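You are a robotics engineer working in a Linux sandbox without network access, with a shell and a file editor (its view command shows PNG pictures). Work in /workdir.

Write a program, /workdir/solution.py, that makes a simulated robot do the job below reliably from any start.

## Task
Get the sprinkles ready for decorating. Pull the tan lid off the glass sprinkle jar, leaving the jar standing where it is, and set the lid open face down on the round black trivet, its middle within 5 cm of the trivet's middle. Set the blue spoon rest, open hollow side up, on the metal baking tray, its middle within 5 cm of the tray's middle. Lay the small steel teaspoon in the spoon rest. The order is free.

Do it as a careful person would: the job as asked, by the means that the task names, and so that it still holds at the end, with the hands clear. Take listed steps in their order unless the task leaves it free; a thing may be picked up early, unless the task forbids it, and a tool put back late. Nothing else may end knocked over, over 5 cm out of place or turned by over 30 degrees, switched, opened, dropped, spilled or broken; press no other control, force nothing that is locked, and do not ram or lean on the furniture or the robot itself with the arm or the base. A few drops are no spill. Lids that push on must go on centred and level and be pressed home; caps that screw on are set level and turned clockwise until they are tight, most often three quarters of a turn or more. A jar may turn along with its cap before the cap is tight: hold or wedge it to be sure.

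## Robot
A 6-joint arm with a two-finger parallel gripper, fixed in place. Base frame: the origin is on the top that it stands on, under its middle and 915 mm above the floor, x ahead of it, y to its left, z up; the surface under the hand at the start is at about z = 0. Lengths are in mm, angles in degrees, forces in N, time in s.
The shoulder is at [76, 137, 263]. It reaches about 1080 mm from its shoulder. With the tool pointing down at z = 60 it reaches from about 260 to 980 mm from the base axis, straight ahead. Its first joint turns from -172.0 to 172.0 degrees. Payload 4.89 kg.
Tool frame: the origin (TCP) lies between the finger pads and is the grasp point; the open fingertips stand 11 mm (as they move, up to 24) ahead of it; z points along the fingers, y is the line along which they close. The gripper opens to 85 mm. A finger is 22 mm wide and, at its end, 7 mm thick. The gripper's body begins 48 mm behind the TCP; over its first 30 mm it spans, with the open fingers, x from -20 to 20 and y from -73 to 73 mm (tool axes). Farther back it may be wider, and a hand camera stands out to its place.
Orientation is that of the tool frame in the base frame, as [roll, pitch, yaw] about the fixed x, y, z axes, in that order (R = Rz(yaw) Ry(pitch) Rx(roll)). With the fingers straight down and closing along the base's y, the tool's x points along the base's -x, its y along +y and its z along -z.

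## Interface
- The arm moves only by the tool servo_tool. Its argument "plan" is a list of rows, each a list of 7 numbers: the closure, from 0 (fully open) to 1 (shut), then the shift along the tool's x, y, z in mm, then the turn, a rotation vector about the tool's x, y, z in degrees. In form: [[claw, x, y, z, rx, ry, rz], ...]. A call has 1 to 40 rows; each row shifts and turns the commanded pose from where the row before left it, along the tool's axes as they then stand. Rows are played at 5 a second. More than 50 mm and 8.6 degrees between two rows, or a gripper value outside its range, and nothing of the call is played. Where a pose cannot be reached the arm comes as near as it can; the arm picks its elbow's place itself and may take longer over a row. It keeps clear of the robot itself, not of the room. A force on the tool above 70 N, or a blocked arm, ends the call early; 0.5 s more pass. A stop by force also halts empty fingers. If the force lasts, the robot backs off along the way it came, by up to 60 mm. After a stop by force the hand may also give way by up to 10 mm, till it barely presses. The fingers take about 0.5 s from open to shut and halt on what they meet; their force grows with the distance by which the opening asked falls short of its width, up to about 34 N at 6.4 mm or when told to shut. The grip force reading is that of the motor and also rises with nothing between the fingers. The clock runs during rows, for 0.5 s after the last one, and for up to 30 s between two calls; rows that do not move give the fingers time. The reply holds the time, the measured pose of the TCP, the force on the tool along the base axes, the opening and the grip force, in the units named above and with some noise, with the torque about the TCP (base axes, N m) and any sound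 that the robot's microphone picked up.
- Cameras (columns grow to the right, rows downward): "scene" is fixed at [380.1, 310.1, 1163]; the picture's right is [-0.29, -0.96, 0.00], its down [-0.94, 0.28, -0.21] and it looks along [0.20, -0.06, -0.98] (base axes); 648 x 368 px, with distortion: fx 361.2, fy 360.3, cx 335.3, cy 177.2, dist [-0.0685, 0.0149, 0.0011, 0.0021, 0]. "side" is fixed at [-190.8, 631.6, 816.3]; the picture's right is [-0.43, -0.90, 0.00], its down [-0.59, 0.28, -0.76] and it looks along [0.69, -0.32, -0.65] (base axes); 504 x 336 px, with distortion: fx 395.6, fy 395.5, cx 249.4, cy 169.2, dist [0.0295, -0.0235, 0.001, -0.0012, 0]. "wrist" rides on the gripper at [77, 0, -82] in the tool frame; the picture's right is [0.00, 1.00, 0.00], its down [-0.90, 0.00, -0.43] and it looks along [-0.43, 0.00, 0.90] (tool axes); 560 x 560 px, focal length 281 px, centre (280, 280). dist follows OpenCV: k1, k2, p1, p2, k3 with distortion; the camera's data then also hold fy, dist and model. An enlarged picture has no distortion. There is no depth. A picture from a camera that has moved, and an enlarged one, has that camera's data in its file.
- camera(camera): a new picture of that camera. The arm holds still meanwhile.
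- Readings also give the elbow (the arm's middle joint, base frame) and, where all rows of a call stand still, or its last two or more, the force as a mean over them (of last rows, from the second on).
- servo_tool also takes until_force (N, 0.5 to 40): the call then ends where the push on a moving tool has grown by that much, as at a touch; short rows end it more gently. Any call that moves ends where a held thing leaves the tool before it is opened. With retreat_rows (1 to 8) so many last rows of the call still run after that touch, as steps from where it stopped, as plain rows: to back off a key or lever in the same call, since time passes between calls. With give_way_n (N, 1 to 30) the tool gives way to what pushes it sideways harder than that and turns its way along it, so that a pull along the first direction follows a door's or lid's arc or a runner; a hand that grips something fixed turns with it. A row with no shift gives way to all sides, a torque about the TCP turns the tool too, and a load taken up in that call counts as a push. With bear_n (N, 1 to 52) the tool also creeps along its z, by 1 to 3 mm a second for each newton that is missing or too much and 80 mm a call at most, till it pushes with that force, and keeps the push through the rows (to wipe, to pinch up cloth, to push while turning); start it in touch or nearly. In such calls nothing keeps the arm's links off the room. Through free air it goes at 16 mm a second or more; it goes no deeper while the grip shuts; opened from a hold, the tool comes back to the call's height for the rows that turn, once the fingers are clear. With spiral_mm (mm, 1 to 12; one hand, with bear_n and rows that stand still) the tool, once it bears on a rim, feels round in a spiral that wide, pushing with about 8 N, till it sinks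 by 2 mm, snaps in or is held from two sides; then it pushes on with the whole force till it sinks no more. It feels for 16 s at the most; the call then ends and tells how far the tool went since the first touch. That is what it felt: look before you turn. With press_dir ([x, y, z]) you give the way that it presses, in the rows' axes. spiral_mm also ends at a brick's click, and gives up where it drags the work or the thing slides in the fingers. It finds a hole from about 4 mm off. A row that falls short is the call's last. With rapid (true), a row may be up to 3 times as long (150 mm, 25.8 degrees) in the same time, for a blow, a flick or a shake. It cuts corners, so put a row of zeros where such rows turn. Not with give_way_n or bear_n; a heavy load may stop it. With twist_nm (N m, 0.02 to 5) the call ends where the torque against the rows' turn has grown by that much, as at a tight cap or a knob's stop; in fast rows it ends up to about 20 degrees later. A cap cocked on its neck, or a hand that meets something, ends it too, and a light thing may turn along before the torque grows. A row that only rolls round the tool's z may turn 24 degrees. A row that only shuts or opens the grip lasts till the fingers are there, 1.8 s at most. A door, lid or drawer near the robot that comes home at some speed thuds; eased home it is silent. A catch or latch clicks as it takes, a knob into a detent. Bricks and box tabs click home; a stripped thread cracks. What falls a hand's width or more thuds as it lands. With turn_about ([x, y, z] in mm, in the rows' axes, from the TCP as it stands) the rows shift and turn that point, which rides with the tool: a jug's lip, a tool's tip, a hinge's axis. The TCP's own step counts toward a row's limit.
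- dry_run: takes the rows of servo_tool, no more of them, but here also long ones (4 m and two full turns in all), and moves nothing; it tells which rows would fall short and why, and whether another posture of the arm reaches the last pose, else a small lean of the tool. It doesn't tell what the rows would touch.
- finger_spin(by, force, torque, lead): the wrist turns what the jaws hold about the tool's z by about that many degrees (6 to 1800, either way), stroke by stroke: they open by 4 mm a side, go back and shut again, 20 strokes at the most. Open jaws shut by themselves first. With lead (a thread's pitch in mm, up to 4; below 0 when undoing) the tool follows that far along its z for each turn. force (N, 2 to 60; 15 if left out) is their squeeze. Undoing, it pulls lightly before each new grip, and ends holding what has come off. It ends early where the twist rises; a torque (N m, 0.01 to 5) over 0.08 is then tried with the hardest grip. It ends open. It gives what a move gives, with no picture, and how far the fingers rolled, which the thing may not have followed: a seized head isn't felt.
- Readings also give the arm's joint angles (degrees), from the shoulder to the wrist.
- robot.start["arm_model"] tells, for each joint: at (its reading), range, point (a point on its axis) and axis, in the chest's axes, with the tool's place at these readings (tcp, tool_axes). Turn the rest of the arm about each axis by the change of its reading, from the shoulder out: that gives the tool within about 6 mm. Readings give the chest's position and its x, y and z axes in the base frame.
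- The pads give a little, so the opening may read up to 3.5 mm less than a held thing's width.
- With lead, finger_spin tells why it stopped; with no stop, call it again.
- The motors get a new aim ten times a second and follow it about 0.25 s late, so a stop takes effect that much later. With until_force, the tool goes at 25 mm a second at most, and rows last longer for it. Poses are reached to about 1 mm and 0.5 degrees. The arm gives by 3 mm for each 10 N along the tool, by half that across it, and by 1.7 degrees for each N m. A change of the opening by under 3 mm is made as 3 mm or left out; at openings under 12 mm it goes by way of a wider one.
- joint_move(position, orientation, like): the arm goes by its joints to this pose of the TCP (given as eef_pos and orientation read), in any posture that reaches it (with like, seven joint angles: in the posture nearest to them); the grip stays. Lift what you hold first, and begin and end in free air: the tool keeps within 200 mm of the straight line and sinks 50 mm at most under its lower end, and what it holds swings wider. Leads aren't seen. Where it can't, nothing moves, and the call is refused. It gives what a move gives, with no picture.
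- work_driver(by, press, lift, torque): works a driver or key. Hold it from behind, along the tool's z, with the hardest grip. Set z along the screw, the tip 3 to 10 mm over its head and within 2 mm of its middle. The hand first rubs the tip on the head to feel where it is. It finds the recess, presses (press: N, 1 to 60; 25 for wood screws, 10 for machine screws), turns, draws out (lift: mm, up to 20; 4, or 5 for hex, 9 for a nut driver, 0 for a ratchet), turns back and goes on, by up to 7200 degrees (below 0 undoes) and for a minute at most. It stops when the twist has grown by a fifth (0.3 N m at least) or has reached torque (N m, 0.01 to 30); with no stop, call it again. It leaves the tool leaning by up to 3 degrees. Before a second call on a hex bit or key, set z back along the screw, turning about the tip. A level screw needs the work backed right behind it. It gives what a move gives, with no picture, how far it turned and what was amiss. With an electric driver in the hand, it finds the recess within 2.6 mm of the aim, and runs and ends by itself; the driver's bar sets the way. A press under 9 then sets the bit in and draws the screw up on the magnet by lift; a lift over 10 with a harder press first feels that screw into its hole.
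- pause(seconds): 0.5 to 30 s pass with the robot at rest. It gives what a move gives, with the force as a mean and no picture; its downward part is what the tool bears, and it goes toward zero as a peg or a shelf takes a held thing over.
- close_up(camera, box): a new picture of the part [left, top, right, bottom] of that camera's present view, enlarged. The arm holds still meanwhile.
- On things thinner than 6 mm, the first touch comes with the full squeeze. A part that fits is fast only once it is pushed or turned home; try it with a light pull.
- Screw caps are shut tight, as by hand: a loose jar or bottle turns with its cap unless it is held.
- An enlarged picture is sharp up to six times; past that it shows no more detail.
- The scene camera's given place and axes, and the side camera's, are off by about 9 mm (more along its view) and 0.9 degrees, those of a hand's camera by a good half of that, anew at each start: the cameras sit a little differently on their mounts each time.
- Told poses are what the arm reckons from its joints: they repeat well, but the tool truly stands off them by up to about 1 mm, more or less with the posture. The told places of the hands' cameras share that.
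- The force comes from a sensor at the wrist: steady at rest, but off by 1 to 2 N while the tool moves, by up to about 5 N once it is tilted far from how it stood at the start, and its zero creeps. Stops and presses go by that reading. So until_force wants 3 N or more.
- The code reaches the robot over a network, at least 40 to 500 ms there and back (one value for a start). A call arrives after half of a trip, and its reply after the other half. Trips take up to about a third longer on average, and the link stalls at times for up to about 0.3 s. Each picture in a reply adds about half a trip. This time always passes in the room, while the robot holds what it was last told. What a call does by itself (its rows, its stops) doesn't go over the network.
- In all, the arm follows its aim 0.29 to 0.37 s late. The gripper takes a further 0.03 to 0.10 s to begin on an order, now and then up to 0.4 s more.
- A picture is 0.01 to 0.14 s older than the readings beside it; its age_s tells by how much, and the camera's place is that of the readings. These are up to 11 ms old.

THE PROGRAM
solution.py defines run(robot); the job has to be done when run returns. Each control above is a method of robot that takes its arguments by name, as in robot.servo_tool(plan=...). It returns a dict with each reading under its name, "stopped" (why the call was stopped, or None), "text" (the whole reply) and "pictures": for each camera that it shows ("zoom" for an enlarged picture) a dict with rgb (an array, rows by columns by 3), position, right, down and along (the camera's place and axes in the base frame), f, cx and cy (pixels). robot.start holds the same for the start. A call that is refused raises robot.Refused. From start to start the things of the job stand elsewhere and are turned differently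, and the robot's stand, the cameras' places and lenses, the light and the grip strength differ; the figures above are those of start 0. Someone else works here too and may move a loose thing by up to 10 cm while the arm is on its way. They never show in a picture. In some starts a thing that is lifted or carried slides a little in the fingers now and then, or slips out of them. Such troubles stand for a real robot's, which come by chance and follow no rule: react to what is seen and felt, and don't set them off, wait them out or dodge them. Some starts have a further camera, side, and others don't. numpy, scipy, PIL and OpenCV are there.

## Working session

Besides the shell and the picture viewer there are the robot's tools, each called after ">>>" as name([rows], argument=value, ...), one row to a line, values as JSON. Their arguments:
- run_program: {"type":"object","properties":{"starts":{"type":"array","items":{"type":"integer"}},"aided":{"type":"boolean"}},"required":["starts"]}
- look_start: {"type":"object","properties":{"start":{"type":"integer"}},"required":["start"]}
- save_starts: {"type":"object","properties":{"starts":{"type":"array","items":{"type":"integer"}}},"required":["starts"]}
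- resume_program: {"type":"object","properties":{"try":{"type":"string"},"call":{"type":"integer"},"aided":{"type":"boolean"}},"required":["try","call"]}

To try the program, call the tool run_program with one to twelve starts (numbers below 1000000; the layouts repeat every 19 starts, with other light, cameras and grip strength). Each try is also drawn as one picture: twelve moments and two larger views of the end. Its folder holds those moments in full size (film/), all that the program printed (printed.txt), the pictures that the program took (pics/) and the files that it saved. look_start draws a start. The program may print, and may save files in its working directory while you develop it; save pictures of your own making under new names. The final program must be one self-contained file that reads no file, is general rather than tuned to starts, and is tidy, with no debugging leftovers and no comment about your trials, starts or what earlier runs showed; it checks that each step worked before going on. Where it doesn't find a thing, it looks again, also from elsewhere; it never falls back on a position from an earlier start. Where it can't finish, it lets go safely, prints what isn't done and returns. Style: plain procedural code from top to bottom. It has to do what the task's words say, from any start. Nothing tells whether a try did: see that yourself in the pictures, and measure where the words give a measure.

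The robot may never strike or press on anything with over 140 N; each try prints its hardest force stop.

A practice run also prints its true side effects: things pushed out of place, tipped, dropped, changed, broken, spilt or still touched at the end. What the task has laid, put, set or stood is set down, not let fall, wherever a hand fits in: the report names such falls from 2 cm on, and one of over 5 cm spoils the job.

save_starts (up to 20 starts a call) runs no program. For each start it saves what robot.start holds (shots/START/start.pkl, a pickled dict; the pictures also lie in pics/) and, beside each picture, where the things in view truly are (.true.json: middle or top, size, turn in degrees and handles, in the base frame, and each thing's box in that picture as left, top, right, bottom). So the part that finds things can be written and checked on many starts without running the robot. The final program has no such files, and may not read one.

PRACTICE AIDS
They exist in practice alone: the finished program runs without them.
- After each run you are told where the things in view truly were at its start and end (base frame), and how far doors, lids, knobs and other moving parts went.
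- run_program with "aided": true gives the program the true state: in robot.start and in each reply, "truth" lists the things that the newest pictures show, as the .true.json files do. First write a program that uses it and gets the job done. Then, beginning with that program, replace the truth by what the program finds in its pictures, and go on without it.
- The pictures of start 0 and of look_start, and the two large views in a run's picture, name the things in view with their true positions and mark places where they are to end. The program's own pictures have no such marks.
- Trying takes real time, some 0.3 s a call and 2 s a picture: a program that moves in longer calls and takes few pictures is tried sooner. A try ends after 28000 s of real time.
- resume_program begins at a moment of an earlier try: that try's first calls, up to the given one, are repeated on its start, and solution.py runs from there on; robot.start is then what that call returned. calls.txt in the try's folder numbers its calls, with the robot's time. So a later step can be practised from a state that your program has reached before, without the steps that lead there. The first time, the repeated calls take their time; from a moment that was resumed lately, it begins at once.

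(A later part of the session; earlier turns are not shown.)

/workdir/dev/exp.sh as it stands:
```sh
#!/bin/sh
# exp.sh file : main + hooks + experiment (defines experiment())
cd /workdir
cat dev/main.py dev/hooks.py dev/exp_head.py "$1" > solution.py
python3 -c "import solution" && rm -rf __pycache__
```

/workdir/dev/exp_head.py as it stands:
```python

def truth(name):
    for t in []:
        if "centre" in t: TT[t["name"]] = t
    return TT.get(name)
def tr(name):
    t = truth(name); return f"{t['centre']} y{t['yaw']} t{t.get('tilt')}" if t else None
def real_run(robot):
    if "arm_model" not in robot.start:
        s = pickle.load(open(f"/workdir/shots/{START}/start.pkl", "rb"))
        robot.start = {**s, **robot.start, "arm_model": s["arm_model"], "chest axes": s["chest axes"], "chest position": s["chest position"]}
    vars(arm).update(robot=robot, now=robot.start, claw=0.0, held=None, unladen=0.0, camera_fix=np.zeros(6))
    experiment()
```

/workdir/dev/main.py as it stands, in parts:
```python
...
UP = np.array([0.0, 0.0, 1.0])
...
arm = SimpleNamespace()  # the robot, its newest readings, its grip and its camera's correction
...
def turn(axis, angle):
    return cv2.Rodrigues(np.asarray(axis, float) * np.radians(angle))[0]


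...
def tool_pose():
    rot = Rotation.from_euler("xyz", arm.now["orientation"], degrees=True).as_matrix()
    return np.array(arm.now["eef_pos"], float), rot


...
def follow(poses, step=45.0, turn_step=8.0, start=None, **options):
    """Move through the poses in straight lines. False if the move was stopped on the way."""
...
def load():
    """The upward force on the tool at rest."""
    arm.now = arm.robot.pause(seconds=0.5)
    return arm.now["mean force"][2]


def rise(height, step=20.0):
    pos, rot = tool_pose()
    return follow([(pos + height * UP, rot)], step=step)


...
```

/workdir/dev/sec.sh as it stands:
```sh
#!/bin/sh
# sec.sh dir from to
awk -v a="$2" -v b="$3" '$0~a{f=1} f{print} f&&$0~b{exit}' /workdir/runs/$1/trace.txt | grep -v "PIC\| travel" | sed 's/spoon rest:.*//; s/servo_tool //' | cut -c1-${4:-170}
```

View /workdir/pics/m1.png

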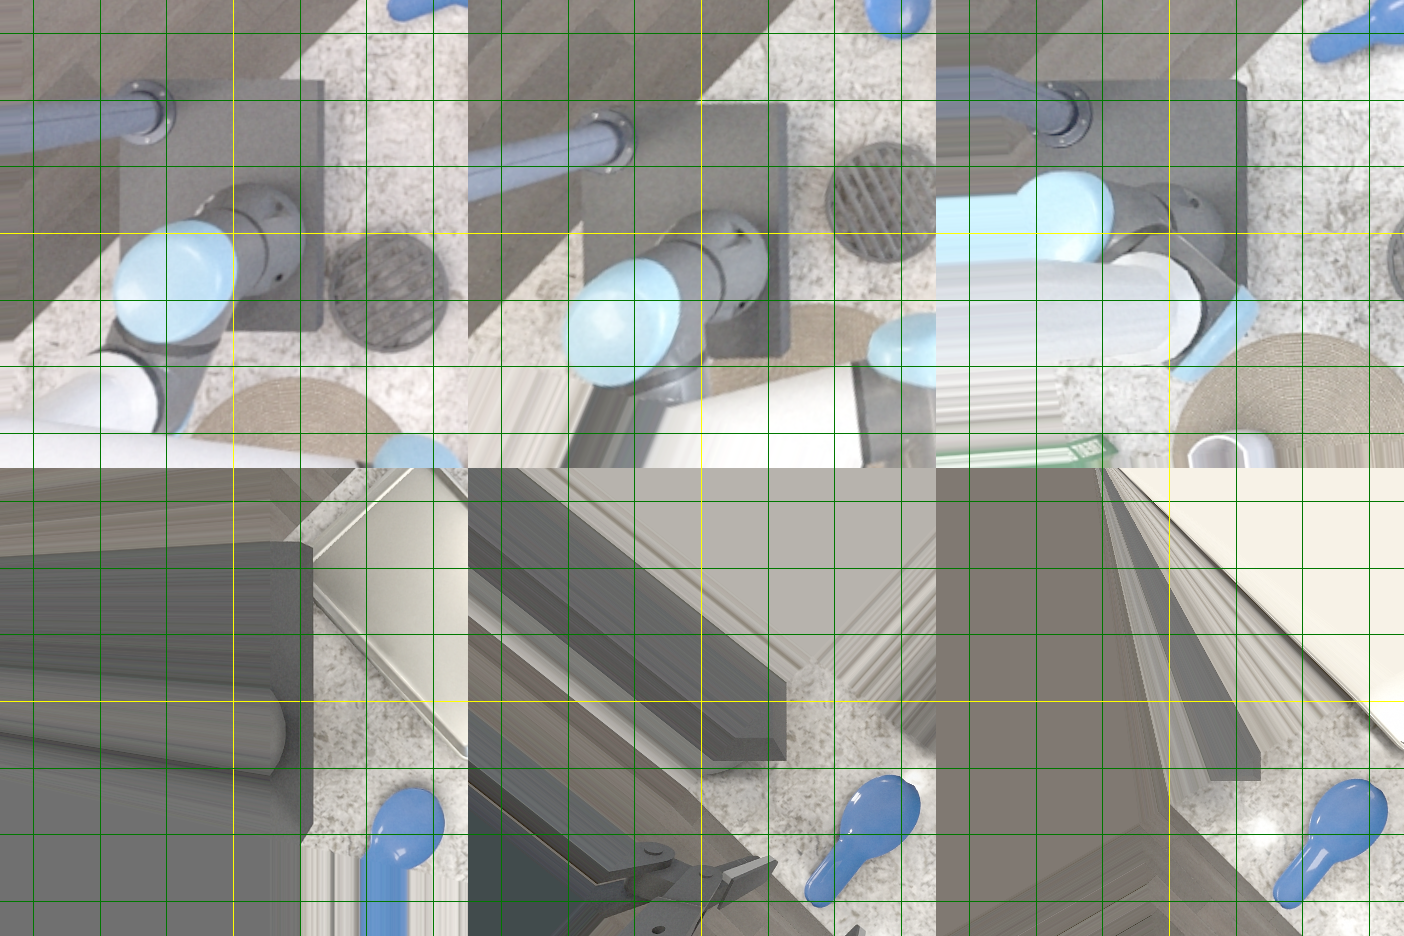

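```bash
cd /workdir && dev/sec.sh 015_start6 "take .lid" pull_off 165 | sed 's/\[[-0-9., ]*\] \[[-0-9., ]*\] F/F/' ; dev/sec.sh 015_start2 "take .lid" pull_off 165| sed 's/\[[-0-9., ]*\] \[[-0-9., ]*\] F/F/'; sed -n 152,169p runs/014_start1/trace.txt | grep -v PIC | cut -c1-200; for d in 014_start0 014_start1 015_start2 015_start3 015_start6 015_start8; do awk '/take .teaspoon.*-> \(/{f=1} f&&/ T /{print $NF}' runs/$d/trace.txt | tr '\n' ' '; echo; done
```

```text
  48.9 take (lid, [744.4, 545.8, 85.0] y0 s0.91, ([285.0, 167.3, 19.0] y0 s0.00, [285.0, 167.3, 19.0] y15 s0.00, [285.0, 167.3, 19.0] y30 s0.00, [285.0, 167.3, 19.0]
  50.6   n4 F[2.0, -0.1, 5.2] M[-0.03, -0.6, -0.03] w70.0 g36.3  
            T lid:[746.0, 546.0, 99.0] y20.0 t3 sprinkle jar:[743.0, 546.0, 49.0] y20.0 t3 
  52.8   n6 F[-3.7, -1.3, 4.9] M[0.11, 0.51, 0.0] w70.0 g36.6  
            T lid:[742.0, 546.0, 98.0] y21.0 t3 sprinkle jar:[745.0, 546.0, 48.0] y21.0 t3 
  55.2   n7 F[2.5, 0.4, 3.7] M[-0.01, -0.4, -0.01] w70.0 g36.7  
            T lid:[746.0, 546.0, 99.0] y20.0 t5 sprinkle jar:[741.0, 546.0, 49.0] y20.0 t5 
  57.8   n8 F[-4.6, -1.0, 5.1] M[-0.04, 0.55, -0.01] w70.0 g36.8  
            T lid:[741.0, 547.0, 99.0] y21.0 t4 sprinkle jar:[745.0, 546.0, 49.0] y21.0 t4 
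  60.6   n9 F[2.5, -0.4, 3.0] M[-0.06, -0.38, 0.0] w70.0 g36.6  
            T lid:[746.0, 546.0, 100.0] y20.0 t7 sprinkle jar:[740.0, 546.0, 50.0] y20.0 t7 
  63.6   n10 F[-3.1, 0.1, 4.2] M[-0.06, 0.46, -0.02] w70.0 g37.4  
            T lid:[742.0, 547.0, 99.0] y20.0 t6 sprinkle jar:[748.0, 546.0, 50.0] y20.0 t6 
  66.8   n11 F[1.6, -0.8, 4.4] M[-0.07, -0.3, -0.03] w70.0 g36.9  
            T lid:[747.0, 547.0, 100.0] y20.0 t9 sprinkle jar:[739.0, 547.0, 50.0] y20.0 t8 
  70.2   n12 F[-2.7, -1.2, 4.7] M[0.06, 0.45, 0.01] w70.0 g37.1  
            T lid:[741.0, 547.0, 100.0] y20.0 t7 sprinkle jar:[747.0, 547.0, 50.0] y20.0 t7 
  72.2   n5 F[0.4, -0.5, 1.2] M[0.05, 0.04, 0.0] w70.0 g36.7  pop
            T lid:[744.0, 548.0, 107.0] y20.0 t1 sprinkle jar:[753.0, 546.0, 47.0] y20.0 t0 
  73.5   pause n0 F[-0.15, -0.7, 1.17] M[0.15, 0.02, 0.0] w70.0 g36.8  
            T lid:[744.0, 547.0, 107.0] y20.0 t1 sprinkle jar:[753.0, 546.0, 47.0] y20.0 t0 
  73.5 load () -> 1.17 [0.0s]
  73.5 pull_off ([744.6, 546.0, 85.0] y0 s0.91) -> None [0.1s]
  53.4 take (lid, [825.7, -89.1, 85.0] y0 s0.88, ([258.4, -85.6, 19.0] y0 s0.00, [258.4, -85.6, 19.0] y15 s0.00, [258.4, -85.6, 19.0] y30 s0.00, [258.4, -85.6, 19.0]
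  55.3   n4 F[-0.3, 0.2, 3.1] M[0.63, 0.1, -0.08] w70.1 g22.3  
            T lid:[827.0, -87.0, 98.0] y-168.0 t2 sprinkle jar:[827.0, -89.0, 48.0] y-168.0 t2 
  57.5   n6 F[0.5, -3.3, 0.9] M[-0.12, -0.13, -0.06] w70.1 g22.2  
            T lid:[827.0, -90.0, 99.0] y-168.0 t4 sprinkle jar:[826.0, -87.0, 49.0] y-168.0 t4 
  59.9   n7 F[-0.7, -0.6, -0.3] M[0.2, -0.11, -0.04] w70.1 g22.0  
            T lid:[827.0, -88.0, 99.0] y-168.0 t5 sprinkle jar:[828.0, -92.0, 49.0] y-168.0 t5 
  62.5   n8 F[-0.4, -0.5, 2.6] M[0.05, -0.02, -0.06] w70.1 g21.8  pop
            T lid:[827.0, -89.0, 101.0] y-168.0 t6 sprinkle jar:[827.0, -87.0, 48.0] y-168.0 t2 
  64.0   n3 F[0.2, -1.5, -1.3] M[0.2, 0.09, -0.1] w70.1 g21.9  
            T lid:[828.0, -89.0, 107.0] y-168.0 t0 sprinkle jar:[826.0, -86.0, 47.0] y-168.0 t1 
  65.5   pause n0 F[0.12, -1.51, -1.33] M[0.22, 0.1, -0.1] w70.1 g21.5  
            T lid:[828.0, -89.0, 107.0] y-168.0 t0 sprinkle jar:[826.0, -86.0, 47.0] y-168.0 t1 
  65.5 load () -> -1.33 [0.0s]
  65.5 pull_off ([825.9, -89.1, 85.0] y0 s0.89) -> None [0.0s]
 140.6 approach (teaspoon, [758.1, 126.5, 1.0] y315 s0.63, ([425.8, 5.6, 19.0] y134 s0.00), ()) -> ((-36, 180, -10), 315.42) [0.1s]
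 140.6 search (view, teaspoon, [758.1, 126.5, 1.0], 130) -> ([758.7, 126.9, 1.0] y315 s0.56, [753.0, 26.9, 1.0] y107 s0.26) [1.2s]
 140.6 search (view, teaspoon, [758.7, 126.9, 1.0], 25) -> ([758.7, 126.6, 1.0] y315 s0.71) [0.7s]
 140.6 search (view, wafer bowl, [758.7, 126.9, 1.0], 250) -> () [0.1s]
 144.2   servo_tool n1 [718.8, 166.9, 131.5] [180.0, -9.9, -45.2] F[-0.6, -0.6, 0.3] M[0.08, -0.09, 0.04] w30.0 g0.0  
 148.6   servo_tool n9 [728.3, 155.7, 45.5] [-179.9, -9.9, -45.2] F[-0.4, -0.5, 0.5] M[0.08, -0.06, 0.02] w30.0 g0.1  
 151.2   servo_tool n9 [731.4, 155.0, 27.5] [-179.9, -9.9, -45.2] F[-0.1, -0.5, 0.2] M[0.06, -0.01, 0.01] w30.0 g0.0  
 151.2 feel_toward ([731.1, 154.3, 28.0], R) -> 0.91 [0.0s]
 151.2 search (view, teaspoon, [758.7, 126.6, 1.0], 7) -> ([759.2, 126.8, 1.0] y315 s0.62) [0.6s]
 153.2   pause n0 [731.4, 155.0, 27.5] [-179.9, -9.9, -45.2] F[-0.2, -0.61, 0.16] M[0.08, -0.05, 0.02] w30.0 g0.0  
 153.2 load () -> 0.16 [0.0s]
 154.5   servo_tool n1 [731.2, 155.1, 28.9] [180.0, -10.4, -45.1] F[-1.02, -0.07, 3.33] M[-0.01, -0.05, 0.01] w0.0 g13.1  
 155.8   servo_tool n1 [731.1, 155.0, 27.9] [180.0, -10.4, -45.1] F[-0.55, -0.17, 1.64] M[0.07, -0.03, 0.01] w30.0 g0.1  
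 158.0   servo_tool n7 [716.0, 169.0, 152.0] [179.9, -9.5, -44.6] F[0.0, -0.2, -0.4] M[0.01, -0.02, 0.0] w30.0 g0.1  
 158.0 take (teaspoon, [758.1, 126.5, 1.0] y315 s0.63, ([425.8, 5.6, 19.0] y134 s0.00), ((-36, 180, -10))) -> None [2.7s]
t1 t5 t5 t5 t4 
t4 t10 t9 t9 t4 
t0 t6 t6 t6 t3 
t0 t1 t1 t1 t1 
t3 t3 t3 t3 t3 
t0 t1 t1 t0 t0 
```

```bash
cd /workdir && cat > dev/e4.py <<'E'
def experiment():
    arm.claw = 1.0
    arm.robot.pause(seconds=0.5)
    pos, rot = aim = tool_pose()
    lid = np.array([*truth("lid")["centre"][:2], 85.0])
    across = rot[:, 1]
    for angle, press in ((4.5, 5), (5, 6.5), (6, 8), (7, 10), (8, 12)):
        for side in (1, -1):
            pivot = lid + 10 * UP + 35 * side * across
            tilt = turn(np.cross(UP, side * across), angle)
            rocked = pivot + tilt @ (pos - pivot) - press * UP, tilt @ rot
            follow([(pos - (press - 2) * UP, rot), rocked], step=4, turn_step=1.5, start=aim)
            aim = rocked
            n = arm.now
            print(angle, press, side, n["eef_pos"][2], "F", n["force"], "M", n["wrist_torque"], n["gripper_width"], n.get("heard"), "|", tr("lid"), tr("sprinkle jar"))
            if "pop" in str(n.get("heard")):
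                follow([(pos + 8 * UP, rot)], step=4, turn_step=2, start=aim); print(tr("lid"), tr("sprinkle jar"), load())
                rise(20); print(tr("lid"), tr("sprinkle jar"), load())
                return
E
dev/exp.sh dev/e4.py; for d in 015_start6 014_start0 015_start2; do awk '/pause/{print FILENAME, $0; getline; print; exit}' runs/$d/calls.txt; done
```

```text
runs/015_start6/calls.txt 24 46.9 s pause
25 48.9 s servo_tool
runs/014_start0/calls.txt 24 42.5 s pause
25 44.6 s servo_tool
runs/015_start2/calls.txt 26 51.4 s pause
27 53.4 s servo_tool
```

>>> resume_program(try="015_start6", call=25, aided=true)

```text
start 6: the program ran to its end; ended at 65 s after 9 calls; force stops 0; side effects: sprinkle jar/cap is still touched; picture: runs/021_start6/film.png
truly, at the start (base frame, mm): sprinkle jar middle [744.0, 547.0, 47.0], turned 20.0 degrees; lid middle [744.0, 547.0, 97.0], turned 20.0 degrees; trivet top [285.0, 168.0, 18.0], turned -155.0 degrees; spoon rest middle [639.0, -78.0, 14.0], turned 137.0 degrees; baking sheet top [630.0, 275.0, 4.0], turned -178.0 degrees; teaspoon middle [630.0, 650.0, 7.0], turned 180.0 degrees; wafer bowl middle [510.0, 550.0, 34.0], turned 180.0 degrees; plain pretzel middle [213.0, 501.0, 31.0], turned -178.0 degrees; plain pretzel middle [204.0, 501.0, 35.0], turned 68.0 degrees; plain pretzel middle [197.0, 494.0, 39.0], turned -165.0 degrees; baking tray middle [630.0, 275.0, 9.0], turned -178.0 degrees; plain pretzel middle [214.0, 502.0, 18.0], turned 37.0 degrees; plain pretzel middle [204.0, 548.0, 40.0], turned -66.0 degrees; plain pretzel middle [206.0, 539.0, 28.0], turned 110.0 degrees; plain pretzel middle [214.0, 498.0, 9.0], turned -160.0 degrees; pretzel bag middle [164.0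, 508.0, 49.0]
truly, at the end (base frame, mm): sprinkle jar middle [744.0, 546.0, 47.0], turned 20.0 degrees; lid middle [743.0, 546.0, 126.0], turned 20.0 degrees; trivet top [285.0, 168.0, 18.0], turned -155.0 degrees; spoon rest middle [639.0, -78.0, 14.0], turned 137.0 degrees; baking sheet top [630.0, 275.0, 4.0], turned -178.0 degrees; teaspoon middle [630.0, 650.0, 7.0], turned 180.0 degrees; wafer bowl middle [510.0, 550.0, 34.0], turned 180.0 degrees; tongs middle [795.0, 764.0, 15.0], turned -87.0 degrees; dipping fork middle [675.0, 800.0, 6.0], turned -96.0 degrees; baking tray middle [630.0, 275.0, 9.0], turned -178.0 degrees; plain pretzel middle [537.0, 788.0, 10.0], turned -105.0 degrees; plain pretzel middle [483.0, 787.0, 10.0], turned 70.0 degrees; pretzel plate middle [510.0, 815.0, 10.0], turned 180.0 degrees; plain pretzel middle [538.0, 843.0, 10.0], turned -160.0 degrees; plain pretzel middle [484.0, 841.0, 10.0], turned -40.0 degrees
4.5 5 1 116.6 F [3.5, 0.7, 7.9] M [0.0, -0.75, -0.01] 70.0 None | [748.0, 546.0, 98.0] y21.0 t3 [745.0, 546.0, 48.0] y21.0 t3
4.5 5 -1 115.6 F [-4.4, -1.2, 8.1] M [0.15, 0.82, 0.01] 70.0 None | [741.0, 546.0, 98.0] y20.0 t2 [743.0, 546.0, 48.0] y20.0 t2
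5 6.5 1 115.5 F [3.3, -0.9, 6.0] M [0.05, -0.62, -0.04] 70.0 None | [748.0, 546.0, 99.0] y20.0 t4 [745.0, 546.0, 49.0] y20.0 t4
5 6.5 -1 114.8 F [-0.7, -0.7, 9.9] M [0.1, 0.12, -0.04] 70.0 pop | [743.0, 546.0, 99.0] y20.0 t4 [743.0, 546.0, 47.0] y20.0 t0
[743.0, 546.0, 106.0] y20.0 t1 [744.0, 546.0, 47.0] y20.0 t0 -0.19
[743.0, 546.0, 127.0] y20.0 t1 [744.0, 546.0, 47.0] y20.0 t0 -0.51
```

>>> resume_program(try="014_start0", call=25, aided=true)

```text
start 0: the program ran to its end; ended at 72 s after 11 calls; force stops 0; side effects: sprinkle jar is still touched; sprinkle jar/cap is still touched; picture: runs/022_start0/film.png
truly, at the start (base frame, mm): sprinkle jar middle [739.0, 558.0, 47.0], turned 115.0 degrees; lid middle [739.0, 558.0, 97.0], turned 115.0 degrees; trivet top [216.0, 250.0, 18.0], turned -88.0 degrees; spoon rest middle [797.0, -76.0, 14.0], turned -63.0 degrees; baking sheet top [653.0, 315.0, 4.0], turned -176.0 degrees; teaspoon middle [630.0, 650.0, 7.0], turned -180.0 degrees; trivet middle [216.0, 250.0, 9.0], turned -88.0 degrees
truly, at the end (base frame, mm): sprinkle jar middle [737.0, 557.0, 50.0], turned 116.0 degrees; lid middle [740.0, 562.0, 100.0], turned 116.0 degrees; trivet top [216.0, 250.0, 18.0], turned -88.0 degrees; spoon rest middle [797.0, -76.0, 14.0], turned -63.0 degrees; baking sheet top [653.0, 315.0, 4.0], turned -176.0 degrees; teaspoon middle [630.0, 650.0, 7.0], turned -180.0 degrees; tongs middle [795.0, 765.0, 15.0], turned -87.0 degrees; wafer bowl middle [510.0, 550.0, 34.0], turned -180.0 degrees; baking tray middle [653.0, 315.0, 9.0], turned -176.0 degrees; dipping fork middle [675.0, 800.0, 6.0], turned -96.0 degrees; plain pretzel middle [537.0, 788.0, 10.0], turned -105.0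 degrees; plain pretzel middle [483.0, 787.0, 10.0], turned 70.0 degrees; pretzel plate middle [510.0, 815.0, 10.0], turned -180.0 degrees; plain pretzel middle [538.0, 843.0, 10.0], turned -160.0 degrees; plain pretzel middle [484.0, 841.0, 10.0], turned -40.0 degrees
4.5 5 1 114.7 F [-2.1, -3.0, 6.4] M [-0.62, 0.26, -0.02] 68.8 None | [738.0, 556.0, 98.0] y115.0 t3 [739.0, 558.0, 48.0] y115.0 t2
4.5 5 -1 114.9 F [1.6, 3.2, 4.6] M [0.44, -0.26, 0.01] 68.8 None | [739.0, 560.0, 99.0] y115.0 t4 [738.0, 557.0, 49.0] y115.0 t4
5 6.5 1 113.9 F [-2.3, -3.2, 6.3] M [-0.63, 0.26, -0.02] 68.8 None | [737.0, 556.0, 98.0] y115.0 t2 [738.0, 557.0, 48.0] y115.0 t2
5 6.5 -1 114.3 F [0.9, 2.8, 6.6] M [0.49, -0.22, 0.04] 68.8 None | [740.0, 560.0, 99.0] y116.0 t5 [738.0, 557.0, 49.0] y116.0 t4
6 8 1 113.2 F [-2.2, -2.9, 7.9] M [-0.7, 0.24, -0.04] 68.8 None | [737.0, 555.0, 98.0] y116.0 t3 [738.0, 558.0, 48.0] y116.0 t3
6 8 -1 113.4 F [0.9, 3.1, 5.0] M [0.45, -0.17, 0.06] 68.8 None | [740.0, 560.0, 99.0] y116.0 t6 [737.0, 556.0, 49.0] y116.0 t5
7 10 1 112.7 F [-2.3, -3.4, 9.1] M [-0.78, 0.3, -0.01] 68.8 None | [737.0, 555.0, 99.0] y116.0 t5 [739.0, 558.0, 49.0] y116.0 t4
7 10 -1 113.1 F [2.6, 2.4, 8.6] M [0.42, -0.25, 0.02] 68.8 None | [740.0, 561.0, 100.0] y116.0 t7 [737.0, 556.0, 50.0] y116.0 t7
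8 12 1 112.6 F [-3.5, -6.4, 12.5] M [-1.02, 0.48, 0.03] 68.8 None | [737.0, 554.0, 99.0] y116.0 t5 [739.0, 558.0, 49.0] y116.0 t5
8 12 -1 113.1 F [3.0, 3.4, 9.2] M [0.53, -0.3, -0.02] 68.8 None | [740.0, 562.0, 100.0] y116.0 t7 [737.0, 557.0, 50.0] y116.0 t7
```

>>> resume_program(try="015_start2", call=27, aided=true)

```text
start 2: the program ran to its end; ended at 73 s after 10 calls; force stops 0; side effects: sprinkle jar/cap is still touched; picture: runs/023_start2/film.png
truly, at the start (base frame, mm): sprinkle jar middle [827.0, -89.0, 47.0], turned -167.0 degrees; lid middle [827.0, -89.0, 97.0], turned -167.0 degrees; trivet top [260.0, -86.0, 18.0], turned 128.0 degrees; spoon rest middle [507.0, -555.0, 14.0], turned -72.0 degrees; baking sheet top [640.0, -251.0, 4.0], turned 137.0 degrees; teaspoon middle [905.0, 14.0, 7.0], turned 135.0 degrees; baking tray middle [640.0, -251.0, 9.0], turned 137.0 degrees; trivet middle [260.0, -86.0, 9.0], turned 128.0 degrees
truly, at the end (base frame, mm): sprinkle jar middle [827.0, -89.0, 47.0], turned -168.0 degrees; lid middle [827.0, -90.0, 130.0], turned -168.0 degrees; trivet top [260.0, -86.0, 18.0], turned 128.0 degrees; spoon rest middle [507.0, -555.0, 14.0], turned -72.0 degrees; baking sheet top [640.0, -251.0, 4.0], turned 137.0 degrees; teaspoon middle [905.0, 14.0, 7.0], turned 135.0 degrees; wafer bowl middle [750.0, 28.0, 34.0], turned 135.0 degrees; baking tray middle [640.0, -251.0, 9.0], turned 137.0 degrees; tongs middle [1103.0, -21.0, 15.0], turned -132.0 degrees; plain pretzel middle [937.0, 177.0, 10.0], turned -150.0 degrees; dipping fork middle [1043.0, 88.0, 6.0], turned -141.0 degrees; plain pretzel middle [898.0, 215.0, 10.0], turned 25.0 degrees; pretzel plate middle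 [937.0, 216.0, 10.0], turned 135.0 degrees; plain pretzel middle [976.0, 216.0, 10.0], turned 155.0 degrees; plain pretzel middle [937.0, 253.0, 10.0], turned -85.0 degrees
4.5 5 1 115.9 F [-1.7, 0.1, 4.8] M [0.69, 0.01, -0.08] 70.1 None | [826.0, -86.0, 98.0] y-168.0 t2 [827.0, -88.0, 48.0] y-168.0 t2
4.5 5 -1 115.1 F [0.1, -3.4, 2.6] M [-0.26, -0.1, -0.05] 70.1 None | [827.0, -91.0, 98.0] y-168.0 t3 [827.0, -88.0, 48.0] y-168.0 t3
5 6.5 1 113.3 F [-0.8, 0.7, 4.2] M [0.78, 0.18, -0.1] 70.1 None | [827.0, -87.0, 98.0] y-168.0 t2 [827.0, -89.0, 48.0] y-168.0 t2
5 6.5 -1 113.2 F [1.8, -3.6, 3.2] M [-0.26, -0.04, -0.05] 70.1 None | [828.0, -91.0, 99.0] y-168.0 t4 [827.0, -88.0, 49.0] y-168.0 t4
6 8 1 113.0 F [-1.3, -2.1, 5.3] M [0.42, -0.01, -0.07] 70.1 pop | [827.0, -87.0, 99.0] y-169.0 t5 [827.0, -88.0, 47.0] y-168.0 t1
[828.0, -89.0, 110.0] y-168.0 t1 [827.0, -89.0, 47.0] y-168.0 t0 -0.92
[827.0, -90.0, 130.0] y-168.0 t1 [827.0, -89.0, 47.0] y-168.0 t0 -0.69
```

```bash
cd /workdir && cat > dev/e4.py <<'E'
def experiment():
    arm.claw = 1.0
    arm.robot.pause(seconds=0.5)
    pos, rot = aim = tool_pose()
    lid = np.array([*truth("lid")["centre"][:2], 85.0])
    across = rot[:, 1]
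    def show(tag):
        n = arm.now
        print(tag, n["eef_pos"][2], "F", n["force"], "M", n["wrist_torque"], n.get("heard"), "|", tr("lid"), tr("sprinkle jar"))
        return "pop" in str(n.get("heard"))
    def rocked(side, angle, press):
        pivot = lid + 10 * UP + 35 * side * across
        tilt = turn(np.cross(UP, side * across), angle)
        return pivot + tilt @ (pos - pivot) - press * UP, tilt @ rot
    for k in range(6):
        up = pos - 3 * UP, rot
        follow([up, rocked(1, 6, 4), up, rocked(-1, 6, 4), up], step=4, turn_step=1.5, start=aim); aim = up
        if show("rocks"): return
        up = pos + 5 * UP, rot
        follow([up], step=2, start=aim); aim = up
        if show("raise"): return
E
dev/exp.sh dev/e4.py; dev/sec.sh 014_start0 "take .lid" pull_off 165 | sed 's/\[[-0-9., ]*\] \[[-0-9., ]*\] F/F/' | tail -12
```

```text
  59.0   n10 F[1.1, 2.3, 3.5] M[0.22, -0.23, -0.01] w68.8 g33.4  
            T lid:[740.0, 559.0, 100.0] y116.0 t7 sprinkle jar:[737.0, 553.0, 50.0] y116.0 t7 
  62.1   n11 F[-1.7, -2.2, 5.0] M[-0.49, 0.23, -0.02] w68.8 g33.6  
            T lid:[738.0, 554.0, 100.0] y115.0 t7 sprinkle jar:[740.0, 559.0, 50.0] y115.0 t7 
  65.4   n12 F[0.6, 2.1, 3.4] M[0.3, -0.08, 0.02] w68.8 g33.4  
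            T lid:[741.0, 559.0, 100.0] y116.0 t9 sprinkle jar:[737.0, 552.0, 51.0] y116.0 t9 
  67.3   n5 F[-0.3, 0.2, -0.2] M[-0.13, 0.05, -0.03] w68.8 g33.1  pop
            T lid:[739.0, 557.0, 106.0] y116.0 t1 sprinkle jar:[736.0, 551.0, 49.0] y116.0 t4 
  68.6   pause n0 F[-0.26, 0.26, 0.11] M[-0.14, 0.02, -0.02] w68.8 g33.0  
            T lid:[739.0, 557.0, 106.0] y116.0 t1 sprinkle jar:[736.0, 551.0, 49.0] y116.0 t4 
  68.6 load () -> 0.11 [0.0s]
  68.6 pull_off ([737.8, 558.2, 85.0] y0 s0.92) -> None [0.0s]
```

>>> resume_program(try="014_start0", call=25, aided=true)

```text
start 0: the program ran to its end; ended at 57 s after 4 calls; force stops 0; side effects: sprinkle jar/cap is still touched; picture: runs/024_start0/film.png
truly, at the start (base frame, mm): sprinkle jar middle [739.0, 558.0, 47.0], turned 115.0 degrees; lid middle [739.0, 558.0, 97.0], turned 115.0 degrees; trivet top [216.0, 250.0, 18.0], turned -88.0 degrees; spoon rest middle [797.0, -76.0, 14.0], turned -63.0 degrees; baking sheet top [653.0, 315.0, 4.0], turned -176.0 degrees; teaspoon middle [630.0, 650.0, 7.0], turned -180.0 degrees; trivet middle [216.0, 250.0, 9.0], turned -88.0 degrees
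truly, at the end (base frame, mm): sprinkle jar middle [737.0, 554.0, 48.0], turned 115.0 degrees; lid middle [739.0, 557.0, 99.0], turned 115.0 degrees; trivet top [216.0, 250.0, 18.0], turned -88.0 degrees; spoon rest middle [797.0, -76.0, 14.0], turned -63.0 degrees; baking sheet top [653.0, 315.0, 4.0], turned -176.0 degrees; teaspoon middle [630.0, 650.0, 7.0], turned -180.0 degrees; wafer bowl middle [510.0, 550.0, 34.0], turned -180.0 degrees; tongs middle [795.0, 765.0, 15.0], turned -87.0 degrees; baking tray middle [653.0, 315.0, 9.0], turned -176.0 degrees; dipping fork middle [675.0, 800.0, 6.0], turned -96.0 degrees; plain pretzel middle [537.0, 788.0, 10.0], turned -105.0 degrees; plain pretzel middle [483.0, 787.0, 10.0], turned 70.0 degrees; pretzel plate middle [510.0, 815.0, 10.0], turned -180.0 degrees; plain pretzel middle [538.0, 843.0, 10.0], turned -160.0 degrees; plain pretzel middle [484.0, 841.0, 10.0], turned -40.0 degrees
rocks 113.9 F [-2.0, -1.8, 6.7] M [-0.2, 0.2, -0.01] None | [738.0, 557.0, 97.0] y115.0 t1 [738.0, 556.0, 47.0] y115.0 t1
raise 117.8 F [-0.1, 0.2, -3.1] M [-0.03, -0.02, -0.01] None | [739.0, 557.0, 101.0] y115.0 t0 [738.0, 557.0, 51.0] y115.0 t0
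rocks 115.0 F [-2.7, -2.3, 8.6] M [-0.26, 0.08, 0.0] pop | [739.0, 557.0, 99.0] y115.0 t1 [737.0, 554.0, 48.0] y115.0 t3
```

```bash
cd /workdir && cat > dev/e4.py <<'E'
def experiment():
    arm.claw = 1.0
    arm.robot.pause(seconds=0.5)
    pos, rot = aim = tool_pose()
    lid = np.array([*truth("lid")["centre"][:2], 85.0])
    across = rot[:, 1]
    out = []
    def show(tag):
        n = arm.now
        F = np.array(n["force"]); M = np.array(n["wrist_torque"]) - np.cross([0, 0, -0.023], F)
        out.append(f"{tag} p{F[2]:.1f} h{F @ across:.1f} M{M @ np.cross(UP, across):.2f} t{truth('lid')['tilt']}/{truth('sprinkle jar')['tilt']} {n.get('heard') or ''}")
        return "pop" in str(n.get("heard"))
    def rocked(a, press):
        side = np.sign(a)
        pivot = lid + 10 * UP + 35 * side * across
        tilt = turn(np.cross(UP, across), a)
        return pivot + tilt @ (pos - pivot) - press * UP, tilt @ rot
    try:
      for k in range(4):
        for a in (0, 2, 4, 6, 4, 2, 0, -2, -4, -6, -4, -2, 0):
            to = rocked(a, 3 + abs(a) / 6)
            follow([to], step=4, turn_step=2.1, start=aim); aim = to
            if show(f"{a}:"): return
        up = pos + 5 * UP, rot
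        follow([up], step=2, start=aim); aim = up
        if show("raise"): return
        out.append("\n")
    finally:
        print(" | ".join(out))
E
dev/exp.sh dev/e4.py
```

```text
(no output)
```

>>> resume_program(try="014_start0", call=25, aided=true)

```text
start 0: the program ran to its end; ended at 106 s after 52 calls; force stops 0; side effects: sprinkle jar/cap is still touched; picture: runs/025_start0/film.png
truly, at the start (base frame, mm): sprinkle jar middle [739.0, 558.0, 47.0], turned 115.0 degrees; lid middle [739.0, 558.0, 97.0], turned 115.0 degrees; trivet top [216.0, 250.0, 18.0], turned -88.0 degrees; spoon rest middle [797.0, -76.0, 14.0], turned -63.0 degrees; baking sheet top [653.0, 315.0, 4.0], turned -176.0 degrees; teaspoon middle [630.0, 650.0, 7.0], turned -180.0 degrees; trivet middle [216.0, 250.0, 9.0], turned -88.0 degrees
truly, at the end (base frame, mm): sprinkle jar middle [738.0, 556.0, 48.0], turned 115.0 degrees; lid middle [740.0, 558.0, 100.0], turned 115.0 degrees; trivet top [216.0, 250.0, 18.0], turned -88.0 degrees; spoon rest middle [797.0, -76.0, 14.0], turned -63.0 degrees; baking sheet top [653.0, 315.0, 4.0], turned -176.0 degrees; teaspoon middle [630.0, 650.0, 7.0], turned -180.0 degrees; tongs middle [795.0, 765.0, 15.0], turned -87.0 degrees; wafer bowl middle [510.0, 550.0, 34.0], turned -180.0 degrees; baking tray middle [653.0, 315.0, 9.0], turned -176.0 degrees; dipping fork middle [675.0, 800.0, 6.0], turned -96.0 degrees; plain pretzel middle [537.0, 788.0, 10.0], turned -105.0 degrees; plain pretzel middle [483.0, 787.0, 10.0], turned 70.0 degrees; pretzel plate middle [510.0, 815.0, 10.0], turned -180.0 degrees; plain pretzel middle [538.0, 843.0, 10.0], turned -160.0 degrees; plain pretzel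 middle [484.0, 841.0, 10.0], turned -40.0 degrees
0: p5.7 h1.4 M-0.05 t0/0  | 2: p5.0 h2.0 M-0.43 t1/1  | 4: p4.9 h3.1 M-0.50 t3/3  | 6: p5.4 h2.7 M-0.55 t4/4  | 4: p3.2 h-0.4 M-0.13 t3/3  | 2: p4.4 h-2.5 M0.04 t2/2  | 0: p5.4 h-2.5 M0.20 t0/0  | -2: p3.6 h-1.8 M0.43 t2/2  | -4: p3.2 h-2.7 M0.39 t4/3  | -6: p4.0 h-2.1 M0.26 t5/5  | -4: p5.5 h0.5 M0.01 t4/4  | -2: p6.5 h2.7 M-0.13 t3/3  | 0: p7.0 h3.2 M-0.18 t1/1  | raise p-2.9 h-0.4 M-0.05 t1/1  | 
 | 0: p4.2 h1.4 M-0.07 t1/1  | 2: p4.0 h2.0 M-0.50 t1/1  | 4: p3.3 h1.6 M-0.48 t3/3  | 6: p4.1 h2.0 M-0.44 t5/5  | 4: p3.3 h-0.6 M-0.11 t4/3  | 2: p3.6 h-2.1 M0.09 t2/2  | 0: p4.1 h-2.9 M0.03 t0/0  | -2: p3.2 h-2.3 M0.27 t2/2  | -4: p4.4 h-2.0 M0.33 t4/4  | -6: p3.2 h-2.1 M0.27 t6/6  | -4: p5.7 h-0.3 M-0.11 t4/4  | -2: p7.4 h2.3 M-0.22 t3/3  | 0: p6.6 h2.5 M-0.13 t1/1  | raise p-2.8 h-0.5 M-0.09 t1/1  | 
 | 0: p3.3 h1.2 M-0.07 t1/1  | 2: p3.0 h1.2 M-0.37 t1/1  | 4: p2.5 h1.4 M-0.41 t3/3  | 6: p2.9 h1.1 M-0.27 t5/5  | 4: p3.3 h-2.1 M0.00 t4/4  | 2: p3.1 h-2.4 M-0.02 t2/2  | 0: p4.9 h-2.2 M0.10 t0/0  | -2: p3.8 h-2.0 M0.31 t2/2  | -4: p3.2 h-2.7 M0.29 t4/4  | -6: p2.9 h-1.9 M0.22 t6/6  | -4: p5.4 h1.2 M0.02 t5/5  | -2: p5.6 h1.8 M-0.10 t3/3  | 0: p6.1 h2.4 M-0.19 t1/1  | raise p-2.5 h-0.2 M-0.01 t0/0  | 
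 | 0: p2.6 h1.0 M-0.03 t0/0  | 2: p1.4 h0.7 M-0.26 t1/1  | 4: p0.8 h0.2 M-0.25 t3/3  | 6: p-0.5 h0.5 M-0.18 t6/6  | 4: p-0.1 h-0.7 M-0.01 t4/4  | 2: p0.9 h-1.1 M0.05 t2/2  | 0: p2.8 h-1.5 M0.12 t0/0  | -2: p1.4 h-1.4 M0.21 t2/2  | -4: p3.9 h0.4 M0.03 t4/2 pop
```

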